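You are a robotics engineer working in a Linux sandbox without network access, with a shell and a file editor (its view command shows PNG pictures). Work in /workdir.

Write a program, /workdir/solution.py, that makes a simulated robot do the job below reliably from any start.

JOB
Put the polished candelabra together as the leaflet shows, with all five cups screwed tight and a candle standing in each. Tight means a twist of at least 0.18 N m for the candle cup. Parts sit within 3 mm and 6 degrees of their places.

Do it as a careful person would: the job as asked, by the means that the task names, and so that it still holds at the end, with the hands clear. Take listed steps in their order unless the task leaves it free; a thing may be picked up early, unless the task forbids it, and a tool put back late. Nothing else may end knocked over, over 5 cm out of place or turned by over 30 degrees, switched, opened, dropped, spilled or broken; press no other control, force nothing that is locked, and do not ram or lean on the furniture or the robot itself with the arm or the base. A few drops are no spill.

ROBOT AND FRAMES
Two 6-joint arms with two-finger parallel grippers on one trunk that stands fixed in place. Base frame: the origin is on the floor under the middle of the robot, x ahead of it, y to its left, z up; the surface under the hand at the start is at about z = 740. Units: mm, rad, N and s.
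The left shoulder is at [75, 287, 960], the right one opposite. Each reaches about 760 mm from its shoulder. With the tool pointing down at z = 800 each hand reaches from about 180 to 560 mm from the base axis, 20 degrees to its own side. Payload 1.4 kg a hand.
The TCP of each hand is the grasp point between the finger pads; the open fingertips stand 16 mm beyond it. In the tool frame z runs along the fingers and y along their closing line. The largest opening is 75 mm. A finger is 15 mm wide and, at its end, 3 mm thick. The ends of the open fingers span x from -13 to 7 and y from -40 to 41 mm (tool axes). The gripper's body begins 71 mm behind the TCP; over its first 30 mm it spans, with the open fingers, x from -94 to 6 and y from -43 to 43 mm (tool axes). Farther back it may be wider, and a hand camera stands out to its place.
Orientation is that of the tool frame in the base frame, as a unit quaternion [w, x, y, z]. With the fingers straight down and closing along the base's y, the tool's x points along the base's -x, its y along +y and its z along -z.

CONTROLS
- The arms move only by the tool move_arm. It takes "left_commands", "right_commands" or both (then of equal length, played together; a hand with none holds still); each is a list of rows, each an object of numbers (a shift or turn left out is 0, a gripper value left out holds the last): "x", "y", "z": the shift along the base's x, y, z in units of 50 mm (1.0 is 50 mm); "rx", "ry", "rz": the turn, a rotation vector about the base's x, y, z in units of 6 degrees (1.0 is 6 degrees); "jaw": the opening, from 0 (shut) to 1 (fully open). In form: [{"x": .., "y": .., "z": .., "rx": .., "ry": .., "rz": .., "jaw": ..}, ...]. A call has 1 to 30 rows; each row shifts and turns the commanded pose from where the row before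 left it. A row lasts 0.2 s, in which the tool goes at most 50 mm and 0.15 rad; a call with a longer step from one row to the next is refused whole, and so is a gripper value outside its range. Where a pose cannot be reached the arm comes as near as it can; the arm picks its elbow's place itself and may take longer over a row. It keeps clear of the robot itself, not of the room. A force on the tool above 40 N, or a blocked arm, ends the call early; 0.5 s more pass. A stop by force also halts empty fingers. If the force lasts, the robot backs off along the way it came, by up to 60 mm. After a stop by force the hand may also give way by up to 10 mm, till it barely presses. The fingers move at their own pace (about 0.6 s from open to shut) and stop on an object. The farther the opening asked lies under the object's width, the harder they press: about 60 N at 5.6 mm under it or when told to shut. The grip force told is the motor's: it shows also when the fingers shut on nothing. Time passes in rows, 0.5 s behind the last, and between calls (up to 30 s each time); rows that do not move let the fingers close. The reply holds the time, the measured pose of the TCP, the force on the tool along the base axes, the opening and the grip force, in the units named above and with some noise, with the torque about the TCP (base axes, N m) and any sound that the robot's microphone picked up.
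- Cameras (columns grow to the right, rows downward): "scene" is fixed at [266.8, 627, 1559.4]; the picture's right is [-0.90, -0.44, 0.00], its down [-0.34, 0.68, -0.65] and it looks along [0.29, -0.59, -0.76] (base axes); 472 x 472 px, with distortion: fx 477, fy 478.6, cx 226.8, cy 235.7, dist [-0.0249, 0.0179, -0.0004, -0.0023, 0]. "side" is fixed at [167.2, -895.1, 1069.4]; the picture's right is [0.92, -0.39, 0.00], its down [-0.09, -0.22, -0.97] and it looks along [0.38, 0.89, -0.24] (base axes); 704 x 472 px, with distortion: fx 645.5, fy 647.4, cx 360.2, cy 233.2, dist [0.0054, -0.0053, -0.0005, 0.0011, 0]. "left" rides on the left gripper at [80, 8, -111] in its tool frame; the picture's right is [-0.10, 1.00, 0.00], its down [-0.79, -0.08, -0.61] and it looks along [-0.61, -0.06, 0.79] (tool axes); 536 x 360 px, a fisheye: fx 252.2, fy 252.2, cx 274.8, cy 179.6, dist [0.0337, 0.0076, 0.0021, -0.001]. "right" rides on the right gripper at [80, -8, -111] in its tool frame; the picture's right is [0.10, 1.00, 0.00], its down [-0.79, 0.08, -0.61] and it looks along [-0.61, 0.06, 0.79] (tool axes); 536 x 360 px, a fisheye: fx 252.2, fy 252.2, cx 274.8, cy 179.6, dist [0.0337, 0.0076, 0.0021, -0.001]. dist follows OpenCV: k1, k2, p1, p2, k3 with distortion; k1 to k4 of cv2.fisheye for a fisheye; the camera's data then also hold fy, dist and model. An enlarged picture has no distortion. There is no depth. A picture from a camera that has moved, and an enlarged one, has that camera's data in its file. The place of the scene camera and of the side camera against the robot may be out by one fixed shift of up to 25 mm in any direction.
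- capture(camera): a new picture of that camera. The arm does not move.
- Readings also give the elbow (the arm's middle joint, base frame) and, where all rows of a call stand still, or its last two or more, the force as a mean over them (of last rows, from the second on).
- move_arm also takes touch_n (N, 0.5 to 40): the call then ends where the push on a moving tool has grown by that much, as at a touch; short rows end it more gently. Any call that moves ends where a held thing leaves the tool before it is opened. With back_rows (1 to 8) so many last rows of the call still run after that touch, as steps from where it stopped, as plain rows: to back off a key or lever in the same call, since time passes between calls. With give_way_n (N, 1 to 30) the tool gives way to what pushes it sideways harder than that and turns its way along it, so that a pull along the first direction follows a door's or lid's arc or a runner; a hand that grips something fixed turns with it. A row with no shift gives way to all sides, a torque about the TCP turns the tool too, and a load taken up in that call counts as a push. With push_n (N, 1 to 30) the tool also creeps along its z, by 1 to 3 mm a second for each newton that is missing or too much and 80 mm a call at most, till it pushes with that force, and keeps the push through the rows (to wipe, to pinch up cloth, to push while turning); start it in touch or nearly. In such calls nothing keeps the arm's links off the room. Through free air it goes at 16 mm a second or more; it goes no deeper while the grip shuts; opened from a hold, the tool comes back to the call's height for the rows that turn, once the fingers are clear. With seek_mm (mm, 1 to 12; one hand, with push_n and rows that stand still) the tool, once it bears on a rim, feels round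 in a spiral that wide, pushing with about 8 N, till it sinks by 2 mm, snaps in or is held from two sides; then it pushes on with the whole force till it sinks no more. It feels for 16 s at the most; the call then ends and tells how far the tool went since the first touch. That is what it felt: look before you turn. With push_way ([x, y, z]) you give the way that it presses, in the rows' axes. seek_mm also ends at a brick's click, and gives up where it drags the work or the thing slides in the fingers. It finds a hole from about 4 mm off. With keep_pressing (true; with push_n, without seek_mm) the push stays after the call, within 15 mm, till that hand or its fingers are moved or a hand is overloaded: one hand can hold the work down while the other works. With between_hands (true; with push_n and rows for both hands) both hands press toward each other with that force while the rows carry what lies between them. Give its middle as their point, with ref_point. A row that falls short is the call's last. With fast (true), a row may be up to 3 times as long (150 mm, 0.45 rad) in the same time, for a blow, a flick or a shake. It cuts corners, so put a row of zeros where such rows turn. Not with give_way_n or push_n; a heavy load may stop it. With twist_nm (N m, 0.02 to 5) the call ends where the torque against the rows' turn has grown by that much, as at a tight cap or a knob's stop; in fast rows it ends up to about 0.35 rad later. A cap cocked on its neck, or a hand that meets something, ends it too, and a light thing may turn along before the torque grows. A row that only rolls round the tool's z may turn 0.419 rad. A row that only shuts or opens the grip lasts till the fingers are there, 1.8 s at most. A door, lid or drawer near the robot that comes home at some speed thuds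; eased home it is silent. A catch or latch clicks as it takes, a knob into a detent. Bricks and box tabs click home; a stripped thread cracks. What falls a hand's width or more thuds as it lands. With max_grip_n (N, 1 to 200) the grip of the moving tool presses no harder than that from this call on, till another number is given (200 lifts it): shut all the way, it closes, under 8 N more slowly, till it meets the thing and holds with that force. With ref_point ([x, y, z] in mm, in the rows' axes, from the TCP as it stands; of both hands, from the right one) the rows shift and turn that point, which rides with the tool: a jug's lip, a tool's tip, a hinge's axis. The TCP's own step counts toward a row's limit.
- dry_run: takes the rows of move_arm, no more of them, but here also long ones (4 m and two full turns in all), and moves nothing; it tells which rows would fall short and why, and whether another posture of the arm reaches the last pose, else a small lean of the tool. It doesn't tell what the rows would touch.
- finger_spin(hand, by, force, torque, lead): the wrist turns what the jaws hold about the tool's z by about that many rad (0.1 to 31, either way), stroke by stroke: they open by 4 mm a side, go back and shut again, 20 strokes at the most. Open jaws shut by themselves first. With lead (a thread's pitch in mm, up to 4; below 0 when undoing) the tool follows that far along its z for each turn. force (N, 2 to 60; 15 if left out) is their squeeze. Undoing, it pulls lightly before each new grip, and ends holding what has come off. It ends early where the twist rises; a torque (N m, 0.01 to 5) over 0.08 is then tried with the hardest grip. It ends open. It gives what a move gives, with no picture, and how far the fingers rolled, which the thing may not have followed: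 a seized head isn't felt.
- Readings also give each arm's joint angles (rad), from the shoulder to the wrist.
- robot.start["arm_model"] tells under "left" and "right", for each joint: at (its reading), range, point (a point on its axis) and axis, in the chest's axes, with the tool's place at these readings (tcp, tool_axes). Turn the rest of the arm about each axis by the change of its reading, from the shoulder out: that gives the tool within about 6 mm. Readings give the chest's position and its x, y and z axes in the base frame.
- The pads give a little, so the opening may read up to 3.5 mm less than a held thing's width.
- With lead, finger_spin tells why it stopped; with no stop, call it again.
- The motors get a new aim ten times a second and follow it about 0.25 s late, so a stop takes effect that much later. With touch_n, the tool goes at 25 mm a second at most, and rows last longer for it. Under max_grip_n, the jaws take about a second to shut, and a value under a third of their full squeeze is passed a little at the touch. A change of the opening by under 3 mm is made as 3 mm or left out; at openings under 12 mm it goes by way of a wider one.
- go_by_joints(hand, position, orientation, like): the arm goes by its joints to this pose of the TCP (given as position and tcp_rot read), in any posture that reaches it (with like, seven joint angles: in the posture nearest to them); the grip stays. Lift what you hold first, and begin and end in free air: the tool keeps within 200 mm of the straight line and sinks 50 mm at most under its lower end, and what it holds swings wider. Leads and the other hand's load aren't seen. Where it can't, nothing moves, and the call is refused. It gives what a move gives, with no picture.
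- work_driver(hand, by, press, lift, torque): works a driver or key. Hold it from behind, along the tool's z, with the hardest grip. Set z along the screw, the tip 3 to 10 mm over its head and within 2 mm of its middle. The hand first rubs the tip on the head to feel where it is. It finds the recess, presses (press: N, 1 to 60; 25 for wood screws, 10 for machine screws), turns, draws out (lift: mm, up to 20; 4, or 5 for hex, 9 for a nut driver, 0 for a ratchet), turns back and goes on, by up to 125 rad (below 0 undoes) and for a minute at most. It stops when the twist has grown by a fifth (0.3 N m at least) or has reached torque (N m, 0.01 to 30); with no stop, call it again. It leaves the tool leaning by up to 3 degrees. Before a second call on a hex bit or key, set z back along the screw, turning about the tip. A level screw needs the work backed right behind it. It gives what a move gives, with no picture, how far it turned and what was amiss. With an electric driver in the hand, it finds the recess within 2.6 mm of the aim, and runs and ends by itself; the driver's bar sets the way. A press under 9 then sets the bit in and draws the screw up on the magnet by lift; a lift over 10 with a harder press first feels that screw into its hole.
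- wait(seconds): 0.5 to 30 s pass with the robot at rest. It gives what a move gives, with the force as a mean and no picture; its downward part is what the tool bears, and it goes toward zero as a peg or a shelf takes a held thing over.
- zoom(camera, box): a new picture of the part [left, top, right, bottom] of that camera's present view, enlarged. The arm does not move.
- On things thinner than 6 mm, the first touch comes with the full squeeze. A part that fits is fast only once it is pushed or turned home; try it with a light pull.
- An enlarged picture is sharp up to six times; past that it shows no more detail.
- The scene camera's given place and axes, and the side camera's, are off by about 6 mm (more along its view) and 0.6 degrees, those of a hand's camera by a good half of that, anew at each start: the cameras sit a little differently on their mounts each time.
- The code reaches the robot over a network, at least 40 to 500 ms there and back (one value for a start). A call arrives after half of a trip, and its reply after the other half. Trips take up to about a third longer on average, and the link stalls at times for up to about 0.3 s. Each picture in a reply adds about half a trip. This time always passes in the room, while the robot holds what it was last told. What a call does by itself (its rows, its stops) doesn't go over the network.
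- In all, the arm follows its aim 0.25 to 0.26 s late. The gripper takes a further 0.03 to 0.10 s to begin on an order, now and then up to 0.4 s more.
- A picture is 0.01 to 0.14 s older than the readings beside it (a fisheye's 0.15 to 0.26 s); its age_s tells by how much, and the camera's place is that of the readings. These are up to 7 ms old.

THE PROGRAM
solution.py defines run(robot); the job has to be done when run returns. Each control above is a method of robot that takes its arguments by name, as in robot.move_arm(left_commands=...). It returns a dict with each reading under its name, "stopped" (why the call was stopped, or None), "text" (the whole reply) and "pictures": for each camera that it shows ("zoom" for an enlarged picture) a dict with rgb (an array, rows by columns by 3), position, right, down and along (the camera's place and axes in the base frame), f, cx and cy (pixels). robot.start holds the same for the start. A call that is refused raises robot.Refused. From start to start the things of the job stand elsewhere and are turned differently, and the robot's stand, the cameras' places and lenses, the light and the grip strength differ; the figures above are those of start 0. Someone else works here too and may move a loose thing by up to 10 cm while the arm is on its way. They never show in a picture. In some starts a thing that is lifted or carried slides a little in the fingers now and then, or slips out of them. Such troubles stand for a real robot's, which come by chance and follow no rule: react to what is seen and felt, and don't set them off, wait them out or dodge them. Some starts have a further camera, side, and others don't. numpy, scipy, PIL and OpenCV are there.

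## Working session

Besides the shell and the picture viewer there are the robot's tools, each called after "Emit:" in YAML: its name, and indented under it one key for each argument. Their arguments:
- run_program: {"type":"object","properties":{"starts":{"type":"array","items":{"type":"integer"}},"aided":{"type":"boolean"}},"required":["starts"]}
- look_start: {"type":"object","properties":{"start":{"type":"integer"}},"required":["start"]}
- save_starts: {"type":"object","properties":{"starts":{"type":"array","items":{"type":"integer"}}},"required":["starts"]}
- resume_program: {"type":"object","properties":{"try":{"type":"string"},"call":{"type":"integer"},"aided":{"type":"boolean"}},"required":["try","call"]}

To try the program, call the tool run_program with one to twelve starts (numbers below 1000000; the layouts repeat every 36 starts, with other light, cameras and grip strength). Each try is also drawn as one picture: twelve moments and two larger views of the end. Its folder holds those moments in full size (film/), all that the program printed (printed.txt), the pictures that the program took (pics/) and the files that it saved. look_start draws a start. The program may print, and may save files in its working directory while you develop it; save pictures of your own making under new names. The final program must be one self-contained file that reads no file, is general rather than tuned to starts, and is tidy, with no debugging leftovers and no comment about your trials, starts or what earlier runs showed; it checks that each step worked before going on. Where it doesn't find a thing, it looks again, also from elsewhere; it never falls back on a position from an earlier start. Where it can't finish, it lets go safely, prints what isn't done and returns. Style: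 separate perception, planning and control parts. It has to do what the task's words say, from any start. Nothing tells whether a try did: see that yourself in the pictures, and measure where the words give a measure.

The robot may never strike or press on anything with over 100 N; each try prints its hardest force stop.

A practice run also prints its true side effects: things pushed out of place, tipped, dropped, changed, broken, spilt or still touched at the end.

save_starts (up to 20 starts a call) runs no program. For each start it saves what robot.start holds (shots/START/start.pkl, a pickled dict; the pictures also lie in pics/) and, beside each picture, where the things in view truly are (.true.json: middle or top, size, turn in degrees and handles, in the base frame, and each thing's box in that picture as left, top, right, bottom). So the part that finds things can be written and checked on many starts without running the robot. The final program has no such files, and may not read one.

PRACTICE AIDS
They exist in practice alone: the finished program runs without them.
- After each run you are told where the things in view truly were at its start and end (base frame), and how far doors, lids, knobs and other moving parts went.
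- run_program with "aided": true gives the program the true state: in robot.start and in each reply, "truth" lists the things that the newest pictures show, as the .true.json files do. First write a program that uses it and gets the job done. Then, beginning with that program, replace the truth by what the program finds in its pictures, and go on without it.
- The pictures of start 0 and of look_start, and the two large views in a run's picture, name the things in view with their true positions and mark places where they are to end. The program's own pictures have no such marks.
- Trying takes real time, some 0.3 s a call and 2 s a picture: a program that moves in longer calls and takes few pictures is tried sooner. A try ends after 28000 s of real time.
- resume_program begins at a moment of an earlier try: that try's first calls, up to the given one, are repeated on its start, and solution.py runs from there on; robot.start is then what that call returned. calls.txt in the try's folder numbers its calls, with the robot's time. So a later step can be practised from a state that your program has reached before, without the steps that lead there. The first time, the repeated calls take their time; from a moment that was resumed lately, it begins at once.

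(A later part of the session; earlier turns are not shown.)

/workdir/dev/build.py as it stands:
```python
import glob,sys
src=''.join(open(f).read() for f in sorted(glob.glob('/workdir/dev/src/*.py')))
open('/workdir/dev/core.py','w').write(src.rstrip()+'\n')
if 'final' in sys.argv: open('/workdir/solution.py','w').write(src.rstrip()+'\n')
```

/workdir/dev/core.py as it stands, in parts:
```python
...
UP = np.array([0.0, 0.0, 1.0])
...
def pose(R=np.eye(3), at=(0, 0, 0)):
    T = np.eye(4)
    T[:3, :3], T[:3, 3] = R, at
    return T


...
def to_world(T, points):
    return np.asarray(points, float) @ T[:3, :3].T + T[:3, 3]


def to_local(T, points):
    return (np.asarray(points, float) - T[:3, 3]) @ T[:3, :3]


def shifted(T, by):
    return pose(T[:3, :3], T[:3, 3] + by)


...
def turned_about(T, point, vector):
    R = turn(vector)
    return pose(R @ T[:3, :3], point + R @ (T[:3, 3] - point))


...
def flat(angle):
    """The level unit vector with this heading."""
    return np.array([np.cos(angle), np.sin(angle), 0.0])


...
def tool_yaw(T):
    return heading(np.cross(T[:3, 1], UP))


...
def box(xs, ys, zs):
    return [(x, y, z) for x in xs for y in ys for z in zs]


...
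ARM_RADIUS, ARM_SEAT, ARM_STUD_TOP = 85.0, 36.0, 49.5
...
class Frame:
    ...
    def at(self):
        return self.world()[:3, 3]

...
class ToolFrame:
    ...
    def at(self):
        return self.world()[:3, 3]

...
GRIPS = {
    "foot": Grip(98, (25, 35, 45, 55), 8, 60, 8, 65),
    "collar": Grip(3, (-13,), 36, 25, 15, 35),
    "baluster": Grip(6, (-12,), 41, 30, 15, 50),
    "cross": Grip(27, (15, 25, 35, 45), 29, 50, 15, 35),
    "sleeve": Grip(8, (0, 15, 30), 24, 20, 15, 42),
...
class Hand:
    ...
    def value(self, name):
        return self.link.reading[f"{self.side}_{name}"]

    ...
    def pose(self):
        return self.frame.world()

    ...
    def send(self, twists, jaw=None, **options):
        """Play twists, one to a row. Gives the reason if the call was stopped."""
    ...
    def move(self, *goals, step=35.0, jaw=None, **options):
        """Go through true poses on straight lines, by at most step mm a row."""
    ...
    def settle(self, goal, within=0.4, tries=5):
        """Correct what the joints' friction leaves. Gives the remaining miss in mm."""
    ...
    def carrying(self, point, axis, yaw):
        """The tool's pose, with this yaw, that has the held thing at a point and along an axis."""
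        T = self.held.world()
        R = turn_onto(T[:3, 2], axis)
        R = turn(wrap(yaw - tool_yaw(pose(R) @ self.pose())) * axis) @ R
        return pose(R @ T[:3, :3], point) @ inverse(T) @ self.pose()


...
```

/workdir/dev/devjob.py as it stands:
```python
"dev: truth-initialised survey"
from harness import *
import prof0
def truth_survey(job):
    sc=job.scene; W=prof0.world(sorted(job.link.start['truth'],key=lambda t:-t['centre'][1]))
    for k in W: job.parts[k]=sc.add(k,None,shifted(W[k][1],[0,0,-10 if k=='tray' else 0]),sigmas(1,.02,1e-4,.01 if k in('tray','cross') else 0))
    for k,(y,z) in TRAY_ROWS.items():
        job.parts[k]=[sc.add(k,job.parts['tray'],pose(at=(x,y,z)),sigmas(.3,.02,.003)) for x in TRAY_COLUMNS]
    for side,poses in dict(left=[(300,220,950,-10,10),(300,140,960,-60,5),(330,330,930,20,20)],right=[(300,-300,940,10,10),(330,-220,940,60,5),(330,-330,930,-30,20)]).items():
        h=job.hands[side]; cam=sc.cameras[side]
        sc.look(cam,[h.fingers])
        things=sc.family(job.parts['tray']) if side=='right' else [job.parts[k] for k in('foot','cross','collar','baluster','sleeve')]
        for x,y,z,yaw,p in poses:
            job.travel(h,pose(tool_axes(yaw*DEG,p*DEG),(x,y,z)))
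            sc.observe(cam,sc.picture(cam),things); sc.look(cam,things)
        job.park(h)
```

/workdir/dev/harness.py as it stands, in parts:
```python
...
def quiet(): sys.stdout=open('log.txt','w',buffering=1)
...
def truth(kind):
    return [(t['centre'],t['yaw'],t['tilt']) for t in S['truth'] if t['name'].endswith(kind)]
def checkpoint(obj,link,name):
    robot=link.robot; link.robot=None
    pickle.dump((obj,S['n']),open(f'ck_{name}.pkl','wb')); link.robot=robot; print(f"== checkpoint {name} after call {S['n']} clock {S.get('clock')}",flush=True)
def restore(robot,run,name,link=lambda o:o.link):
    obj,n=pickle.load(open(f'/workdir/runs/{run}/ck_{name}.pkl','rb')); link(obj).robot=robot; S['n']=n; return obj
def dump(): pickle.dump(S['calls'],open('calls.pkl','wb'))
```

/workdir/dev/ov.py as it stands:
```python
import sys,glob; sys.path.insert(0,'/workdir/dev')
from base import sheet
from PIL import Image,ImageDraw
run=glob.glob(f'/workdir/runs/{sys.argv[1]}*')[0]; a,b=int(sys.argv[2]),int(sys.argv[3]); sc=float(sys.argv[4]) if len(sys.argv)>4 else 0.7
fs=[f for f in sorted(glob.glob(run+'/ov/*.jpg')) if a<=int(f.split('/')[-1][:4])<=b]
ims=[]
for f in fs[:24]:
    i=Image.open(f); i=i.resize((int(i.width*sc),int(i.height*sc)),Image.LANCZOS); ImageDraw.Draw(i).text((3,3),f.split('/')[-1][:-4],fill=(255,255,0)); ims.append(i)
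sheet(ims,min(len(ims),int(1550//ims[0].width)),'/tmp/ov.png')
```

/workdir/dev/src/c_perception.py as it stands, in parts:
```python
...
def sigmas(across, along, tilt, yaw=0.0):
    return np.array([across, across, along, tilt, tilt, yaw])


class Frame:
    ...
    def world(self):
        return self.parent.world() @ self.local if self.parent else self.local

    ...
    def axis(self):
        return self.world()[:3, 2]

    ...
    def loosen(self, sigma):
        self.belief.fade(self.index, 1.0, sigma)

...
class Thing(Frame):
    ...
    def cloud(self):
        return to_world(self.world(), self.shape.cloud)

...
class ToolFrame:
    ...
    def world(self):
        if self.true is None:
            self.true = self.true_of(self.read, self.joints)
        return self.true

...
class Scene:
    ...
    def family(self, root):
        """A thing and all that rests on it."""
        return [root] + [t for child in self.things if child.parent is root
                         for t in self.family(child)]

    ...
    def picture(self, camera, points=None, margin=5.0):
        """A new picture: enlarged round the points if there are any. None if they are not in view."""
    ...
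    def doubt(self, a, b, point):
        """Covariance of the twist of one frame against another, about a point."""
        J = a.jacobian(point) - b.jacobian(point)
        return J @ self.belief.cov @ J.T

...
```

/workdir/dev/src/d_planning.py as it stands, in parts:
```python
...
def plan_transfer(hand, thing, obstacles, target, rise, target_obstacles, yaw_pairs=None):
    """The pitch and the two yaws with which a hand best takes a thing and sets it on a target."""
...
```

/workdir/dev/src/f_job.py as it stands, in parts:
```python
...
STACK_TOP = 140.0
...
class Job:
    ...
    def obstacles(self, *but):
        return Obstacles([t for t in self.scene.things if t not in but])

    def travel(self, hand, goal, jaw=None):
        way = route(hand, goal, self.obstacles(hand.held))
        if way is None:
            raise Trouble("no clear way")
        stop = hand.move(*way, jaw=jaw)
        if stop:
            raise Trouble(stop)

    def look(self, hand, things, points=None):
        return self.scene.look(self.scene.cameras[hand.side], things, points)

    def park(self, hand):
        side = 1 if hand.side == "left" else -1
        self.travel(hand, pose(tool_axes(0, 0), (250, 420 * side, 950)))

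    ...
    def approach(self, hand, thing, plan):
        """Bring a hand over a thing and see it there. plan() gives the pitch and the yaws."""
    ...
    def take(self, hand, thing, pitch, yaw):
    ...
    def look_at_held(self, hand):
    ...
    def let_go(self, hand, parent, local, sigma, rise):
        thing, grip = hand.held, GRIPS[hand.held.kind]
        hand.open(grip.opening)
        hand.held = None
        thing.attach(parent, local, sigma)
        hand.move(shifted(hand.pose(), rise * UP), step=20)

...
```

Emit:
run_program:
  starts: [0]
  aided: true

```text
start 0: the program ran to its end; ended at 246 s after 229 calls; force stops 0; side effects: none; picture: runs/010_start0/film.png
truly, at the start (base frame, mm): candelabra foot middle [560.0, 41.0, 816.0], turned -106.0 degrees; brass collar middle [337.0, 119.0, 750.0], turned -128.0 degrees; brass baluster middle [418.0, 253.0, 761.0], turned -80.0 degrees; brass sleeve middle [361.0, 270.0, 757.0], turned -60.0 degrees; brass arm cross middle [573.0, 294.0, 765.0], turned -63.0 degrees; drip pan middle [428.0, -130.0, 762.0], turned -68.0 degrees; red candle middle [498.0, -101.0, 793.0], turned -68.0 degrees; drip pan middle [453.0, -190.0, 762.0], turned -68.0 degrees; red candle middle [522.0, -162.0, 793.0], turned -68.0 degrees; drip pan middle [478.0, -250.0, 762.0], turned -68.0 degrees; red candle middle [547.0, -222.0, 793.0], turned -68.0 degrees; drip pan middle [502.0, -310.0, 762.0], turned -68.0 degrees; red candle middle [572.0, -282.0, 793.0], turned -68.0 degrees; drip pan middle [527.0, -370.0, 762.0], turned -68.0 degrees; red candle middle [597.0, -342.0, 793.0], turned -68.0 degrees; candle cup middle [359.0, -158.0, 768.0], turned -68.0 degrees
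truly, at the end (base frame, mm): candelabra foot middle [282.0, 3.0, 816.0], turned -135.0 degrees; brass collar middle [282.0, 2.0, 772.0], turned -57.0 degrees; brass baluster middle [281.0, 3.0, 803.0], turned 15.0 degrees; brass sleeve middle [282.0, 3.0, 863.0], turned -108.0 degrees; brass arm cross middle [281.0, 3.0, 830.0], turned -94.0 degrees; drip pan middle [428.0, -130.0, 762.0], turned -68.0 degrees; red candle middle [498.0, -101.0, 793.0], turned -68.0 degrees; drip pan middle [453.0, -190.0, 762.0], turned -68.0 degrees; red candle middle [522.0, -162.0, 793.0], turned -68.0 degrees; drip pan middle [478.0, -250.0, 762.0], turned -68.0 degrees; red candle middle [547.0, -222.0, 793.0], turned -68.0 degrees; drip pan middle [502.0, -310.0, 762.0], turned -68.0 degrees; red candle middle [572.0, -282.0, 793.0], turned -68.0 degrees; drip pan middle [527.0, -370.0, 762.0], turned -68.0 degrees; red candle middle [597.0, -342.0, 793.0], turned -68.0 degrees; candle cup middle [359.0, -158.0, 768.0], turned -68.0 degrees
```

```bash
cd /workdir && cat runs/010_start0/log.txt | cut -c1-130
```

```text
   [1] fit fingers f=331 score 0.86 n=156 chi=1.6 d=[-5.31 -0.15 -1.01] [0.2 0.1 0. ]  0.0s
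   [1] fit fingers f=331 score 0.86 n=156 chi=0.2 d=[-0.01 -0.02 -0.01] [0.1 0.  0.1]  0.0s
   [4] fit tray+15 f=411 score 0.76 n=858 chi=1.8 d=[ 4.85 -0.46 12.65] [ 3.3 -2.6  0.6]  0.3s
   [4] fit tray+15 f=411 score 0.76 n=858 chi=1.8 d=[ 4.85 -0.46 12.65] [ 3.3 -2.6  0.6]  0.3s
   [4] fit tray+15 f=411 score 0.77 n=858 chi=0.6 d=[0.18 0.61 0.83] [0.1 0.1 0.1]  0.3s
   [6] fit tray+15 f=252 score 0.69 n=1026 chi=1.7 d=[-1.28  2.09 -2.08] [0.1 0.1 0.1]  0.3s
   [7] fit tray+15 f=190 score 0.70 n=961 chi=2.1 d=[-0.58 -0.09 -0.03] [0.1 0.1 0. ]  0.3s
   [9] fit tray+15 f=252 score 0.66 n=1139 chi=1.9 d=[ 0.3  -2.17 -0.5 ] [-0.2  0.  -0.2]  0.3s
   [10] fit tray+15 f=334 score 0.74 n=763 chi=3.2 d=[0.08 0.62 0.44] [ 0.   0.1 -0. ]  0.3s
   [12] fit fingers f=331 score 0.95 n=148 chi=1.6 d=[ 0.03 -2.35 -3.4 ] [-0.5 -0.2  0.1]  0.0s
   [14] fit tray+15 f=252 score 0.43 n=574 chi=1.1 d=[ -7.2    6.62 -11.68] [ 0.7  0.5 -1. ]  0.4s
   [14] fit tray+15 f=252 score 0.44 n=573 chi=0.7 d=[-0.09 -0.16  0.04] [-0.2  0.1 -0.1]  0.2s
   [15] fit foot f=1031 score 0.76 n=458 chi=1.3 d=[ 4.98 -0.22  0.19] [-0.2  0.3 -0.1]  0.0s
   [15] fit foot f=1031 score 0.76 n=458 chi=1.3 d=[ 4.98 -0.22  0.19] [-0.2  0.3 -0.1]  0.0s
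   [15] fit foot f=1031 score 0.76 n=458 chi=0.4 d=[-0.17  0.08  0.15] [-0.1  0.  -0. ]  0.0s
   [16] fit cross f=1163 score 0.64 n=632 chi=1.9 d=[1.1  0.48 1.49] [0.2 0.2 1.2]  0.1s
   [16] fit cross f=1163 score 0.64 n=632 chi=1.9 d=[1.1  0.48 1.49] [0.2 0.2 1.2]  0.1s
   [17] fit baluster f=1367 score 0.67 n=275 chi=1.0 d=[ 3.46 -0.55 -0.46] [0.1 0.2 0. ]  0.0s
   [17] fit baluster f=1367 score 0.67 n=275 chi=1.0 d=[ 3.46 -0.55 -0.46] [0.1 0.2 0. ]  0.0s
   [18] fit collar f=943 score 0.85 n=153 chi=0.4 d=[ 4.09 -2.08 -0.39] [ 0.  0. -0.]  0.0s
   [19] fit collar f=1195 score 0.44 n=203 chi=2.6 d=[-0.12  0.23  2.3 ] [ 0.  -0.2 -0. ]  0.0s
   [19] fit collar f=943 score 0.85 n=153 chi=0.4 d=[ 4.09 -2.08 -0.39] [ 0.  0. -0.]  0.0s
   [19] fit collar f=943 score 0.84 n=153 chi=0.4 d=[ 0.19 -0.18 -0.35] [0. 0. 0.]  0.0s
   [20] fit sleeve f=1194 score 0.78 n=223 chi=0.5 d=[-0.04 -0.32  0.38] [ 0.   0.1 -0. ]  0.0s
   [20] fit sleeve f=1194 score 0.78 n=223 chi=0.5 d=[-0.04 -0.32  0.38] [ 0.   0.1 -0. ]  0.0s
   [22] fit tray+20 f=252 score 0.49 n=741 chi=2.5 d=[-1.49 -4.24  0.95] [-0.3 -0.  -0.2]  0.3s
   [22] fit tray+20 f=252 score 0.50 n=736 chi=0.9 d=[ 0.01 -0.54 -0.12] [ 0.  -0.  -0.1]  0.3s
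   [23] fit foot f=1211 score 0.71 n=326 chi=2.0 d=[ 0.72 -0.17  0.47] [-0.1  0.  -0.1]  0.0s
   [24] fit cross f=575 score 0.65 n=361 chi=2.2 d=[-0.41  0.41  0.95] [ 0.1  0.2 -0.1]  0.0s
   [25] fit baluster f=988 score 0.67 n=211 chi=1.2 d=[ 0.17  0.24 -0.13] [-0.   0.2 -0. ]  0.0s
   [26] fit collar f=1319 score 0.82 n=224 chi=1.5 d=[-0.26  0.33  0.18] [-0.   0.2 -0.1]  0.0s
   [28] fit tray+20 f=252 score 0.56 n=410 chi=2.2 d=[ 3.66 -1.27  5.44] [-0.3 -0.3  0.1]  0.2s
   [28] fit tray+20 f=252 score 0.56 n=412 chi=0.9 d=[ 0.48 -0.09  0.57] [-0.  0. -0.]  0.2s
   [29] fit foot f=598 score 0.76 n=294 chi=2.0 d=[0.35 0.46 0.81] [-0.1 -0.1  0. ]  0.0s
   [30] fit cross f=1096 score 0.67 n=369 chi=2.9 d=[-1.14  0.68  1.51] [0.2 0.  0. ]  0.0s
   [31] fit baluster f=1285 score 0.67 n=267 chi=1.5 d=[-0.02 -0.18 -0.26] [0.  0.2 0. ]  0.0s
   [32] fit collar f=654 score 0.85 n=102 chi=0.6 d=[ 0.17 -0.12 -0.19] [-0.   0.1  0. ]  0.0s
   [33] fit sleeve f=1187 score 0.77 n=216 chi=0.5 d=[0.   0.02 0.06] [-0.   0.1 -0. ]  0.0s
   [35] fit tray+20 f=477 score 0.52 n=1047 chi=1.8 d=[  2.79 -14.78   9.18] [-0.8  0.2  0.7]  0.7s
   [35] fit tray+20 f=477 score 0.52 n=1038 chi=0.8 d=[ 0.37 -0.92 -0.44] [-0.2 -0.  -0. ]  0.3s
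   [36] fit tray+15 f=1832 score 0.74 n=801 chi=2.7 d=[-0.9  -0.06 -1.33] [ 0.3  0.1 -0.1]  0.4s
   [37] fit foot f=2677 score 0.79 n=604 chi=4.8 d=[-2.22  0.65 -0.18] [ 0.  0. -0.]  0.0s
   [38] fit cross f=2064 score 0.59 n=594 chi=3.5 d=[1.28 0.32 0.85] [ 0.  -0.  -0.4]  0.1s
   [39] fit baluster f=2667 score 0.05 n=208 chi=2.0 d=[ 0.23 -0.46 -1.61] [-0.3 -0.2  0. ]  0.0s
   [40] fit collar f=2656 score 0.00 n=0 chi=0.0 d=[0. 0. 0.] [0. 0. 0.]  0.0s
   [41] fit sleeve f=2664 score 0.00 n=0 chi=0.0 d=[0. 0. 0.] [0. 0. 0.]  0.0s
   [42] fit tray+20 f=646 score 0.69 n=882 chi=1.1 d=[ 3.   -1.76 10.67] [0.4 0.1 0.3]  0.5s
   [42] fit tray+20 f=646 score 0.70 n=895 chi=0.5 d=[-0.09 -0.08  0.07] [0. 0. 0.]  0.4s
   [43] fit tray+15 f=886 score 0.74 n=993 chi=1.2 d=[-0.19 -0.64  0.06] [ 0.  0. -0.]  0.4s
   [44] fit foot f=2762 score 0.74 n=403 chi=2.0 d=[ 0.78  1.08 -0.43] [-0.1  0.1 -0.1]  0.1s
   [45] fit cross f=3649 score 0.66 n=598 chi=1.3 d=[ 0.17 -0.59 -0.02] [-0.1 -0.1 -0.1]  0.1s
   [46] fit baluster f=3649 score 0.79 n=22 chi=0.9 d=[-0.39 -1.19  0.21] [-0.  -0.1  0. ]  0.0s
   [47] fit collar f=3649 score 0.91 n=184 chi=2.2 d=[-0.23  0.68  0.16] [-0. -0. -0.]  0.0s
   [48] fit sleeve f=3649 score 0.91 n=151 chi=0.9 d=[ 0.48  2.1  -0.55] [-0.  0.  0.]  0.0s
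{'tray': array([ 472.49, -253.7 ,  739.99]), 'foot': array([555.49,  37.82, 740.01]), 'cross': array([568.29, 291.  , 740.  ]), 'b
== checkpoint survey after call 48 clock 55.6
foot left [ 35.   -32.9  -58.93]
   [50] fit foot f=678 score 0.81 n=474 chi=1.4 d=[ 0.58 -0.7   2.91] [-0.1 -0.1  0. ]  0.1s
   [54] fit foot f=421 score 0.74 n=518 chi=0.9 d=[-0.17  0.39 -0.09] [ 0. -0. -0.]  0.0s
settle 0.41383535101496866
width 7.5 60.6 in hand [55.76 -1.27 94.94]
   [60] fit foot f=401 score 0.55 n=463 chi=4.3 d=[ 1.39 -0.85  0.74] [-1.5 -2.3  0. ]  0.0s
   [60] fit foot f=401 score 0.76 n=457 chi=3.2 d=[ 1.33 -0.86 -0.09] [ 0.9  1.1 -0. ]  0.0s
in hand [52.85  0.   95.99] axis [ 0.01 -0.    1.  ] width 7.8
   [62] fit foot f=401 score 0.77 n=458 chi=1.0 d=[ 0.14 -0.3  -0.17] [-0.2 -0.   0. ]  0.1s
in hand [52.69 -0.   96.26] axis [ 0.01 -0.01  1.  ] width 7.8
[279.73  -2.92 740.5 ] [-1.8, 5.2, 7.9] [0.08, 0.28, -0.06]
   [68] fit foot f=640 score 0.80 n=351 chi=1.6 d=[-1.11  4.59  0.13] [0.2 0.  0.1]  0.1s
   [68] fit foot f=640 score 0.81 n=351 chi=1.1 d=[-0.12  0.27  0.35] [0.1 0.  0. ]  0.0s
== checkpoint foot after call 68 clock 84.1
[279.48  -1.81 740.  ] [([282.0, 3.0, 816.0], -135.0, 0)]
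collar left [-13.   -39.46  31.01]
   [70] fit collar f=1541 score 0.71 n=427 chi=2.8 d=[1.13 1.45 1.73] [ 0.2  0.4 -0. ]  0.0s
   [74] fit collar f=1561 score 0.69 n=425 chi=2.6 d=[-0.11  0.48  1.14] [-0.2 -0.1 -0. ]  0.0s
settle 0.49304869222299696
width 35.5 20.6 in hand [-0.6  -1.25 17.99]
   [79] fit collar f=1561 score 0.65 n=366 chi=0.8 d=[ 0.2  -0.29 -0.18] [ 0.   0.1 -0. ]  0.1s
in hand [-0.93 -0.07 18.03] axis [-0.  0.  1.] width 35.5
   [81] fit collar f=1561 score 0.61 n=363 chi=0.4 d=[ 0.04  0.05 -0.04] [0.  0.1 0. ]  0.0s
in hand [-0.99 -0.05 18.05] axis [ 0.   -0.01  1.  ] width 35.5
   [82] fit foot f=1231 score 0.75 n=698 chi=4.9 d=[-2.81 -3.95  1.91] [-0.6  0.5 -0.1]  0.1s
   [84] fit foot+collar f=975 score 0.64 n=846 chi=4.3 d=[-0.55 -0.76 -0.47] [0. 0. 0.] [0.65 0.62] 0.1s
   [85] fit collar+foot f=2651 score 0.73 n=295 chi=1.6 d=[-0.89  0.66 -0.04] [-0.  0. -0.] [0.85 0.72] 0.0s
   [86] fit collar+foot f=3649 score 0.81 n=282 chi=3.0 d=[ 0.37 -0.07 -0.64] [ 0.1 -0.   0. ] [0.82 0.81] 0.0s
doubt [0.13 0.17 0.13]
settle 0.3403461275371976
[ -0.85  -0.1  153.79] [-0.14  0.07] [5.0, -3.6, -0.8]
[ -0.81  -0.32 152.29] [-0.18  0.18] [2.0, -0.4, -0.4]
[ -1.18   0.24 149.31] [-0.31  0.26] [1.8, -1.1, -0.6]
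[ -0.57  -0.09 147.63] [-0.34  0.38] [0.0, 0.6, -0.2]
[ -0.85   0.29 144.43] [-0.33  0.38] [1.3, 0.5, 0.7]
[ -0.93   0.71 141.94] [-0.33  0.38] [0.2, 0.2, 0.2]
[ -0.28   0.12 138.15] [-0.44  0.35] [1.9, -1.7, 0.6]
[  0.01  -0.07 135.05] [-0.33  0.37] [-0.5, 0.1, 0.1]
[  0.24   0.24 132.37] [-0.43  0.34] [0.2, 0.1, -0.4]
[ 0.69  0.29 25.87] [ 0.25 -0.2 ] [-0.1, -0.6, 0.5]
[ 0.3   0.28 23.75] [ 0.25 -0.2 ] [-2.2, 1.1, -0.3]
[ 0.39 -0.52 22.26] [ 0.24 -0.19] [-0.3, 1.2, 0.8]
[ 0.29 -0.5  21.36] [ 0.24 -0.19] [1.6, -0.2, 3.2]
   [109] fit foot+collar f=1257 score 0.76 n=1093 chi=2.4 d=[-0.49 -0.12  0.48] [ 0.  -0.1 -0. ] [0.79 0.66] 0.1s
[278.78  -2.37 740.  ] [([282.0, 3.0, 816.0], -135.0, 0)] [([282.0, 2.0, 772.0], -57.0, 0)]
== checkpoint collar after call 109 clock 125.1
baluster left [-12.   -63.31  30.87]
   [111] fit baluster f=1531 score 0.70 n=448 chi=1.5 d=[-0.26  0.88  0.24] [0.2 0.2 0. ]  0.0s
   [115] fit baluster f=1473 score 0.68 n=430 chi=3.5 d=[-0.32 -1.12 -0.4 ] [ 0.2  0.1 -0. ]  0.1s
settle 0.5850382118554809
width 40.2 29.9 in hand [-1.08 -0.17 21.73]
   [120] fit baluster f=1364 score 0.63 n=386 chi=0.6 d=[ 0.02 -0.15  0.2 ] [ 0.1  0.1 -0. ]  0.1s
in hand [-1.19 -0.04 21.52] axis [0. 0. 1.] width 40.2
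   [122] fit baluster f=1395 score 0.60 n=386 chi=1.9 d=[-0.42 -0.24 -0.04] [-0.3  0.5  0. ]  0.1s
in hand [-0.75 -0.04 21.68] axis [ 0.   -0.01  1.  ] width 40.2
   [123] fit foot+collar f=1250 score 0.74 n=861 chi=1.6 d=[-0.26 -0.07  0.49] [ 0.  -0.1 -0. ] [0.77 0.65] 0.1s
   [125] fit foot+2 f=819 score 0.42 n=860 chi=2.8 d=[ 0.13 -0.65  0.07] [-0. -0. -0.] [0.25 0.3  0.66] 0.1s
   [126] fit baluster+foot f=2651 score 0.73 n=242 chi=1.6 d=[ 0.28  0.4  -0.23] [-0.1 -0.1 -0. ] [0.73 0.73] 0.0s
   [127] fit baluster+foot f=3649 score 0.74 n=329 chi=2.7 d=[-0.16 -0.87 -0.34] [ 0.2 -0.3 -0. ] [0.68 0.82] 0.0s
doubt [0.12 0.19 0.12]
settle 0.3738180484584745
[  0.5    0.89 153.36] [-0.12 -0.02] [-0.8, -0.7, -1.7]
[  0.12   1.05 149.66] [-0.08 -0.13] [0.8, -0.7, -1.0]
[ -0.07   0.32 147.17] [-0.12 -0.01] [0.0, 0.2, -1.3]
[  0.03   0.18 143.47] [-0.09 -0.12] [1.3, -1.5, -2.1]
[  0.37   0.92 140.89] [-0.09 -0.13] [-0.1, -0.3, -0.9]
[ -0.04   0.81 138.  ] [-0.08 -0.12] [0.8, -0.1, -1.3]
[  0.28   0.52 134.52] [-0.08 -0.12] [1.9, -1.8, -1.3]
[  0.69   0.35 132.22] [-0.08 -0.12] [-0.3, -0.3, -1.7]
[  0.08   0.57 129.03] [-0.09 -0.11] [0.7, -0.7, -1.3]
[ 0.4   0.55 45.32] [ 0.14 -0.04] [-0.2, -0.3, -0.1]
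[ 0.48  0.36 43.73] [ 0.14 -0.04] [0.4, 0.0, -0.9]
[ 0.51  0.88 41.54] [ 0.14 -0.04] [-1.5, 1.3, 0.2]
[ 0.35  0.6  41.35] [0.3  0.23] [-2.7, 1.9, 2.2]
   [150] fit foot+2 f=1244 score 0.74 n=1046 chi=1.5 d=[-0.13  0.05  0.13] [-0.  -0.1 -0. ] [0.78 0.51 0.66] 0.1s
[278.95  -2.2  740.  ] [([282.0, 3.0, 816.0], -135.0, 0)] [([281.0, 3.0, 803.0], 15.0, 0)]
== checkpoint baluster after call 150 clock 167.8
cross left [ 15.   341.94 -49.09]
   [152] fit cross f=401 score 0.60 n=436 chi=1.3 d=[ 0.95 -0.2   0.52] [-0.  -0.1 -0.1]  0.1s
   [156] fit cross f=326 score 0.63 n=336 chi=3.3 d=[-0.89 -0.35 -0.23] [-0.  -0.1  0.1]  0.0s
settle 0.12589110023121092
width 28.8 48.5 in hand [ 9.36 -0.33 44.54]
   [163] fit cross f=314 score 0.62 n=342 chi=1.2 d=[ 0.07 -0.15  0.51] [ 0.1 -0.   0. ]  0.0s
in hand [ 9.12 -0.09 44.1 ] axis [ 0. -0.  1.] width 28.8
   [165] fit cross f=315 score 0.62 n=348 chi=1.1 d=[-0.17  0.15  0.29] [-0.2  0.  -0. ]  0.1s
in hand [ 9.22 -0.12 43.82] axis [-0.01  0.    1.  ] width 28.8
   [166] fit foot+2 f=834 score 0.74 n=730 chi=2.6 d=[ 1.08 -0.77 -0.15] [ 0.  -0.2 -0. ] [0.78 0.67 0.65] 0.1s
   [168] fit foot+3 f=320 score 0.65 n=682 chi=1.0 d=[-0.1   0.07 -0.16] [ 0. -0. -0.] [0.74 0.57 0.18 0.65] 0.1s
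   [169] fit cross+foot f=2651 score 0.68 n=485 chi=1.6 d=[0.04 0.42 0.09] [-0.2  0.1 -0.1] [0.62 0.87] 0.1s
   [170] fit cross+foot f=3649 score 0.68 n=503 chi=1.1 d=[ 0.04 -0.06  0.03] [ 0.  0. -0.] [0.62 0.91] 0.1s
doubt [0.11 0.18 0.11]
settle 0.4715856680516356
[  0.39  -0.03 153.27] [-0.08  0.14] [-0.4, -0.6, -0.7]
[  0.1   -0.25 150.88] [-0.04  0.23] [0.7, 0.0, -1.9]
[  0.83  -0.29 147.67] [-0.08  0.14] [-0.8, -1.0, -2.2]
[  0.73   0.14 144.87] [0.03 0.09] [-0.9, 0.6, -1.8]
[  0.5   -0.29 142.07] [-0.08  0.14] [0.2, -0.1, -0.4]
[  0.45  -0.36 138.07] [-0.09  0.14] [-0.2, -0.1, -1.6]
[  0.17   0.09 135.06] [-0.14  0.04] [-0.2, 0.8, -1.7]
[  0.41   0.14 132.98] [-0.18  0.18] [-0.1, 0.2, -2.0]
[  0.96   0.33 129.58] [-0.18  0.19] [-0.6, 0.5, -0.6]
[ 0.62 -0.42 88.14] [-0.04 -0.02] [-0.8, 0.2, -2.4]
[ 0.93  0.   86.24] [-0.04 -0.02] [-0.3, 0.1, -1.6]
[ 0.46  0.1  84.84] [-0.06 -0.02] [-0.2, -0.3, -2.2]
[-0.05  0.1  84.03] [-0.06 -0.02] [2.1, -1.9, 6.7]
   [189] fit foot+3 f=523 score 0.61 n=967 chi=3.2 d=[ 0.81 -1.15  0.61] [-0.1 -0.1  0. ] [0.68 0.52 0.4  0.6 ] 0.1s
[279.45  -2.84 740.  ] [([282.0, 3.0, 816.0], -135.0, 0)] [([281.0, 3.0, 830.0], -94.0, 0)]
== checkpoint cross after call 189 clock 207.5
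sleeve left [  0.   -11.62 -59.09]
   [191] fit sleeve f=1518 score 0.75 n=371 chi=1.6 d=[ 1.03 -0.53 -0.75] [-0.1  0.  -0. ]  0.0s
   [194] fit sleeve f=1564 score 0.68 n=381 chi=1.1 d=[-0.24 -0.18 -0.07] [-0.   0.1 -0. ]  0.0s
settle 0.43285107730524414
width 22.5 16.5 in hand [-1.62  0.45 25.05]
   [201] fit sleeve f=1570 score 0.68 n=274 chi=1.6 d=[0.32 0.02 0.71] [-0.2 -0.2  0. ]  0.0s
in hand [-2.    0.05 24.44] axis [-0.01  0.    1.  ] width 22.5
   [203] fit sleeve f=1570 score 0.67 n=274 chi=1.0 d=[-0.1   0.12  0.34] [-0.2  0.  -0. ]  0.1s
in hand [-1.9   0.03 24.2 ] axis [0.   0.01 1.  ] width 22.5
   [204] fit foot+3 f=565 score 0.64 n=908 chi=1.1 d=[-0.04  0.62 -0.22] [ 0. -0. -0.] [0.77 0.59 0.48 0.65] 0.1s
   [206] fit foot+4 f=543 score 0.59 n=988 chi=4.8 d=[ 1.2  -0.26 -0.17] [-0.  -0.1  0. ] [0.63 0.56 0.5  0.36 0.67] 0.1s
   [207] fit sleeve+foot f=2651 score 0.70 n=233 chi=2.5 d=[-0.49  0.61 -0.15] [-0.1 -0.  -0. ] [0.59 0.79] 0.0s
   [208] fit sleeve+foot f=3649 score 0.70 n=191 chi=1.2 d=[ 0.02  0.97 -0.19] [ 0.  -0.1  0. ] [0.74 0.67] 0.0s
doubt [0.1  0.17 0.12]
settle 0.4277159753435879
[  0.54   0.02 153.9 ] [ 0.15 -0.05] [1.7, -2.1, 0.4]
[ -0.34   1.3  150.18] [ 0.19 -0.2 ] [1.7, -3.0, 0.7]
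[  0.69   0.57 148.41] [ 0.15 -0.05] [-0.8, 0.4, 0.8]
[  0.43   0.79 145.11] [ 0.15 -0.05] [0.6, -1.8, 0.3]
[  0.78   0.79 143.22] [0.05 0.01] [-0.1, 0.2, 1.0]
[  0.17   1.43 139.91] [ 0.15 -0.05] [0.6, -0.7, 0.4]
[  0.77   1.16 136.23] [0.04 0.01] [-0.4, 0.3, -0.2]
[  1.21   1.4  133.55] [0.   0.16] [0.4, -0.6, 0.7]
[  1.54   0.69 130.92] [0.04 0.01] [0.0, 0.0, 1.0]
[ -0.19   0.32 109.03] [-0.07  0.07] [1.8, -0.3, 0.1]
[ -0.25  -0.22 107.94] [-0.16  0.12] [-0.2, -0.4, 1.1]
[ -0.05  -0.2  105.83] [-0.16  0.12] [-0.3, 0.8, 0.8]
[  0.12  -0.24 105.15] [-0.06  0.07] [-0.5, 0.2, 3.2]
   [229] fit foot+4 f=550 score 0.63 n=946 chi=1.4 d=[-0.24  0.51  0.2 ] [ 0.1 -0.   0. ] [0.77 0.58 0.46 0.6  0.57] 0.1s
[279.04  -2.21 740.  ] [([282.0, 3.0, 816.0], -135.0, 0)] [([282.0, 3.0, 863.0], -108.0, 0)]
== checkpoint sleeve after call 229 clock 245.8
```

```bash
cd /workdir && cat >> dev/src/f_job.py <<'EOF'

    def seats(self):
        """The five places for a pan: the thing that bears each, and where on it."""
        foot, cross = self.parts["foot"], self.parts["cross"]
        arms = [(cross, ARM_RADIUS * flat(k * np.pi / 2) + ARM_SEAT * UP) for k in range(4)]
        return arms + [(foot, STACK_TOP * UP)]

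    def stock(self, kind):
        return [t for t in self.scene.things if t.kind == kind and t.parent is self.parts["tray"]]

    def bring(self, kind, bearer, place, entry):
        hand, grip = self.hands["right"], GRIPS[kind]
        thing = max(self.stock(kind), key=lambda t: -t.at()[1])
        target = lambda h: to_world(bearer.world(), place + h * UP)
        pitch, yaw, put_yaw = self.approach(hand, thing, lambda: plan_transfer(
            hand, thing, self.obstacles(thing), target(0), entry + 20, self.obstacles(thing))[1])
        self.take(hand, thing, pitch, yaw)
        over = lambda h: hand.carrying(target(h), bearer.axis(), put_yaw)
        self.travel(hand, over(entry + 18))
        self.look_at_held(hand)
        stack = self.scene.family(self.parts["foot"])
        self.parts["cross"].loosen(sigmas(0.2, 0.1, 0.005, 0.02))
        self.look(hand, stack)
        hand.move(over(entry + 5))
        near = target(entry) + box((-25, 25), (-25, 25), (-25, 25))
        self.look(hand, stack + [thing], near)
        for camera in self.scene.fixed:
            self.scene.look(camera, [thing] + stack, near)
        print("doubt", np.sqrt(np.diag(self.scene.doubt(thing, bearer, thing.at())))[:3])
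        print("settle", hand.settle(over(entry + 2), within=0.5, tries=8))
        return hand, thing, stack, put_yaw

    def set_pan(self, bearer, place):
        hand, thing, stack, _ = self.bring("pan", bearer, place, 13.5)
        for k in range(6):
            stop = hand.send([np.r_[0, 0, -2.8, 0, 0, 0]], touch_n=10)
            print(to_local(bearer.world(), thing.at()) - place, np.degrees(thing.axis()[:2]), hand.value("wrist_force"))
            if stop:
                break
        self.let_go(hand, bearer, pose(at=place), sigmas(0.4, 0.3, 0.01), 30)
        self.look(hand, [thing] + stack, thing.cloud())
        return thing
EOF
cat > solution.py <<'EOF'
import sys; sys.path.insert(0,'/workdir/dev')
from devjob import *
def run(robot):
    quiet()
    job=restore(robot,'010_start0','sleeve')
    try:
        job.park(job.hands['left']); job.pans=[]
        for seat in job.seats():
            job.pans.append(job.set_pan(*seat)); print(truth('cross'),truth('pan'))
        checkpoint(job,job.link,'pans')
    finally: dump()
EOF
python3 dev/build.py
```

```text
(no output)
```

Emit:
resume_program:
  try: "010_start0"
  call: 229
  aided: true

```text
start 0: the program ran to its end; ended at 406 s after 162 calls; force stops 0; side effects: none; picture: runs/011_start0/film.png
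truly, at the start (base frame, mm): candelabra foot middle [560.0, 41.0, 816.0], turned -106.0 degrees; brass collar middle [337.0, 119.0, 750.0], turned -128.0 degrees; brass baluster middle [418.0, 253.0, 761.0], turned -80.0 degrees; brass sleeve middle [361.0, 270.0, 757.0], turned -60.0 degrees; brass arm cross middle [573.0, 294.0, 765.0], turned -63.0 degrees; drip pan middle [428.0, -130.0, 762.0], turned -68.0 degrees; red candle middle [498.0, -101.0, 793.0], turned -68.0 degrees; drip pan middle [453.0, -190.0, 762.0], turned -68.0 degrees; red candle middle [522.0, -162.0, 793.0], turned -68.0 degrees; drip pan middle [478.0, -250.0, 762.0], turned -68.0 degrees; red candle middle [547.0, -222.0, 793.0], turned -68.0 degrees; drip pan middle [502.0, -310.0, 762.0], turned -68.0 degrees; red candle middle [572.0, -282.0, 793.0], turned -68.0 degrees; drip pan middle [527.0, -370.0, 762.0], turned -68.0 degrees; red candle middle [597.0, -342.0, 793.0], turned -68.0 degrees; candle cup middle [359.0, -158.0, 768.0], turned -68.0 degrees
truly, at the end (base frame, mm): candelabra foot middle [282.0, 3.0, 816.0], turned -135.0 degrees; brass collar middle [282.0, 2.0, 772.0], turned -57.0 degrees; brass baluster middle [281.0, 3.0, 803.0], turned 15.0 degrees; brass sleeve middle [282.0, 2.0, 863.0], turned -108.0 degrees; brass arm cross middle [281.0, 3.0, 830.0], turned -94.0 degrees; drip pan middle [282.0, 3.0, 884.0], turned -88.0 degrees; red candle middle [498.0, -101.0, 793.0], turned -68.0 degrees; drip pan middle [276.0, -83.0, 846.0], turned -88.0 degrees; red candle middle [522.0, -161.0, 793.0], turned -68.0 degrees; drip pan middle [197.0, 8.0, 846.0], turned -118.0 degrees; red candle middle [547.0, -222.0, 793.0], turned -68.0 degrees; drip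 pan middle [287.0, 88.0, 846.0], turned -77.0 degrees; red candle middle [572.0, -282.0, 793.0], turned -68.0 degrees; drip pan middle [365.0, -3.0, 846.0], turned 37.0 degrees; red candle middle [597.0, -342.0, 793.0], turned -68.0 degrees; candle cup middle [359.0, -158.0, 768.0], turned -68.0 degrees
```

```bash
cd /workdir && cat runs/011*/log.txt | cut -c1-130 | awk 'NR<=62 || /^\[\(|STOP|TRUTH|^==|^pan/'
```

```text
pan right [ 20.   -64.26  38.83]
   [232] fit pan f=1205 score 0.74 n=782 chi=2.4 d=[1.25 1.99 4.03] [-0.2 -0.3  0. ]  0.1s
   [232] fit pan f=1205 score 0.75 n=768 chi=0.2 d=[-0.03  0.11  0.12] [ 0.  0. -0.]  0.1s
   [236] fit pan f=1300 score 0.80 n=763 chi=3.8 d=[ 0.02  1.03 -0.33] [ 0. -0.  0.]  0.1s
settle 0.47550737947932475
width 48.5 9.2 in hand [-0.44 -1.34 15.55]
   [241] fit pan f=1273 score 0.81 n=721 chi=1.4 d=[-0.07  0.09  0.68] [-0.1 -0.   0. ]  0.2s
in hand [-0.62 -0.01 14.97] axis [ 0. -0.  1.] width 48.5
   [243] fit pan f=1287 score 0.75 n=718 chi=0.8 d=[-0.19 -0.12  0.22] [ 0.  0. -0.]  0.1s
in hand [-0.53  0.01 14.75] axis [-0.   -0.01  1.  ] width 48.5
   [244] fit foot+4 f=475 score 0.70 n=819 chi=2.2 d=[-1.6  -0.04  1.69] [0.2 0.3 0. ] [0.8  0.64 0.69 0.74 0.73] 0.1s
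   [246] fit foot+5 f=808 score 0.77 n=792 chi=3.4 d=[-0.16 -0.38 -0.24] [0. 0. 0.] [0.   0.63 0.   0.   0.   0.81] 0.1s
   [247] fit pan+5 f=2661 score 0.68 n=428 chi=1.4 d=[ 0.22 -0.03 -0.16] [-0.1  0.  -0. ] [0.78 0.89 0.58 0.62 0.61 0.67] 0.1s
   [248] fit pan+5 f=3649 score 0.63 n=815 chi=3.7 d=[ 0.04 -0.1  -0.17] [ 0.2 -0.3 -0. ] [0.63 0.34 0.61 0.81 0.   0.76] 0.1s
doubt [0.12 0.13 0.13]
settle 0.43642239021997875
[-0.08 -0.54 13.82] [0.13 0.06] [1.0, 0.9, 0.2]
[-0.3  -0.1  11.68] [0.13 0.06] [-0.1, -0.6, 1.2]
[-0.5  -0.18  8.51] [-0.01  0.04] [1.3, 1.8, 1.2]
[ 0.05 -0.73  6.45] [0.   0.01] [-0.6, 0.2, 0.4]
[-0.46 -0.31  3.25] [0.1  0.07] [1.8, 1.7, 0.1]
[-0.25 -0.55  0.53] [0.13 0.06] [-2.5, -1.7, 1.2]
   [264] fit pan+5 f=1367 score 0.75 n=851 chi=3.1 d=[ 0.1  -0.23  1.29] [ 0.1 -0.1 -0. ] [0.78 0.   0.46 0.   0.   0.  ] 0.2s
[([281.0, 3.0, 830.0], -94.0, 0)] [([428.0, -130.0, 762.0], -68.0, 0), ([453.0, -190.0, 762.0], -68.0, 0), ([478.0, -250.0, 762.0]
pan right [30.   63.01 54.53]
   [266] fit pan f=1261 score 0.80 n=766 chi=2.0 d=[ 0.32 -2.64  0.59] [-0.1 -0.3 -0. ]  0.1s
   [270] fit pan f=1305 score 0.84 n=756 chi=5.3 d=[-0.75  1.55 -0.53] [-0.1  0.2  0. ]  0.1s
settle 1.345385838165757
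width 47.2 16.0 in hand [-1.41 -0.23 15.25]
   [278] fit pan f=1288 score 0.84 n=693 chi=1.4 d=[-0.11  0.06  0.65] [ 0.  -0.1  0. ]  0.2s
in hand [-1.77  0.09 14.74] axis [ 0. -0.  1.] width 47.2
   [280] fit pan f=1304 score 0.83 n=693 chi=0.1 d=[-0.01 -0.02  0.02] [ 0. -0.  0.]  0.1s
in hand [-1.77  0.09 14.72] axis [0.   0.01 1.  ] width 47.2
   [281] fit foot+5 f=339 score 0.71 n=766 chi=2.7 d=[ 0.63 -0.49 -0.49] [-0.1 -0.   0. ] [0.76 0.65 0.74 0.93 0.83 0.72] 0.1s
   [283] fit foot+6 f=859 score 0.68 n=865 chi=1.2 d=[ 0.13 -0.02  0.01] [0. 0. 0.] [0.   0.22 0.   0.   0.   0.   0.87] 0.1s
   [284] fit pan+6 f=2651 score 0.31 n=510 chi=1.6 d=[-0.41 -0.47 -0.12] [-0.  -0.1  0. ] [0.26 0.28 0.24 0.72 0.   0.   0.  ] 0.1
   [285] fit pan+6 f=3649 score 0.59 n=1111 chi=3.0 d=[-0.43 -0.21  0.04] [ 0.1 -0.2  0.1] [0.4  0.63 0.55 0.71 0.62 0.   0.74] 0.
doubt [0.18 0.24 0.18]
settle 0.3102184105796349
[ 0.63  0.31 12.59] [0.08 0.14] [-0.5, -0.1, 1.7]
[ 0.32 -0.79  8.29] [0.17 0.19] [1.0, 0.9, 1.5]
[0.97 0.02 6.42] [0.18 0.19] [-0.2, -0.8, 1.3]
[1.15 0.36 3.36] [0.17 0.19] [-0.1, -0.4, 1.2]
[1.11 0.29 0.96] [0.17 0.19] [0.0, -0.4, 1.2]
[ 1.68  0.75 -1.69] [-0.08 -0.1 ] [0.7, 1.5, 2.5]
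   [295] fit pan+6 f=1310 score 0.76 n=840 chi=4.2 d=[1.68 0.12 0.82] [-0.5  0.5 -0. ] [0.82 0.   0.16 0.   0.   0.   0.  ] 0.2s
[([281.0, 3.0, 830.0], -94.0, 1)] [([428.0, -130.0, 762.0], -68.0, 0), ([453.0, -190.0, 762.0], -68.0, 0), ([478.0, -250.0, 762.0]
pan right [30.   61.16 11.18]
   [297] fit pan f=1284 score 0.80 n=765 chi=1.3 d=[ 0.53 -1.26  0.34] [ 0.1 -0.  -0. ]  0.1s
   [302] fit pan f=1318 score 0.85 n=759 chi=1.2 d=[0.29 0.03 0.07] [-0.1  0.1  0. ]  0.1s
settle 0.40249927699231547
width 47.8 14.7 in hand [ 0.02  0.08 15.55]
   [306] fit pan f=1287 score 0.84 n=700 chi=0.8 d=[0.26 0.4  0.01] [ 0.  -0.1  0. ]  0.2s
in hand [-0.36 -0.03 15.71] axis [ 0. -0.  1.] width 47.8
   [308] fit pan f=1300 score 0.79 n=700 chi=0.4 d=[ 0.06 -0.02 -0.08] [-0.  0.  0.]  0.1s
in hand [-0.35 -0.05 15.79] axis [0.01 0.01 1.  ] width 47.8
   [309] fit foot+6 f=519 score 0.54 n=723 chi=3.4 d=[1.16 0.44 1.19] [ 0.2 -0.1  0. ] [0.28 0.68 0.62 0.84 0.67 0.74 0.74] 0.1s
   [311] fit foot+7 f=874 score 0.62 n=628 chi=3.7 d=[-0.43 -0.   -0.4 ] [-0.  0. -0.] [0.26 0.64 0.61 0.   0.44 0.21 0.73 0.8 ] 0
   [312] fit pan+7 f=2635 score 0.59 n=517 chi=2.1 d=[-0.58 -0.53 -0.12] [ 0.1 -0.1  0. ] [0.78 0.27 0.62 0.   0.   0.81 0.   0.72
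   [313] fit pan+7 f=3649 score 0.62 n=833 chi=3.5 d=[-0.01  0.1   0.29] [0.  0.1 0. ] [0.66 0.   0.56 0.55 0.   0.74 0.   0.72] 0
doubt [0.11 0.13 0.11]
settle 0.44298453975515406
[([281.0, 3.0, 830.0], -94.0, 0)] [([428.0, -130.0, 762.0], -68.0, 0), ([453.0, -190.0, 762.0], -68.0, 0), ([197.0, 9.0, 846.0], -
pan right [30.   60.07 40.05]
[([281.0, 3.0, 830.0], -94.0, 0)] [([428.0, -130.0, 762.0], -68.0, 0), ([276.0, -83.0, 846.0], -88.0, 0), ([197.0, 8.0, 846.0], -1
pan right [30.   69.3  48.62]
[([281.0, 3.0, 830.0], -94.0, 0)] [([282.0, 3.0, 884.0], -88.0, 0), ([276.0, -83.0, 846.0], -88.0, 0), ([197.0, 8.0, 846.0], -118.
== checkpoint pans after call 391 clock 405.5
```

```bash
cd /workdir && head -2 runs/011_start0/calls.txt | cut -c1-200; tail -1 runs/011_start0/calls.txt | cut -c1-200; python3 dev/ov.py 011 243 285 0.48
cat > solution.py <<'EOF'
import sys; sys.path.insert(0,'/workdir/dev')
from devjob import *
def run(robot):
    quiet()
    job=restore(robot,'011_start0','pans')
    try:
        bearer,place=job.seats()[0]
        hand,thing,stack,yaw=job.bring('cup',bearer,place+PAN_FLOOR*UP,10.5)
        checkpoint(job,job.link,'over')
        def show(tag): print(tag,to_local(bearer.world(),thing.at())-place-PAN_FLOOR*UP, np.degrees(thing.axis()[:2]), 'yaw %.0f'%np.degrees(tool_yaw(hand.pose())),hand.value("wrist_force"),hand.value('torque'),hand.value('width'))
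        for k in range(7):
            stop = hand.send([np.r_[0, 0, -1.2, 0, 0, 0]], touch_n=10); show('down')
        checkpoint(job,job.link,'on')
        for k in range(8):
            T=turned_about(hand.pose(),thing.at(),-0.25*UP)
            hand.move(shifted(T,-0.1*UP),twist_nm=0.3); show('turn')
        for camera in job.scene.fixed: job.scene.picture(camera,thing.cloud(),12)
    finally: dump()
EOF
```

```text
1 0.1 s zoom
2 3.0 s move_arm
391 405.5 s zoom
```

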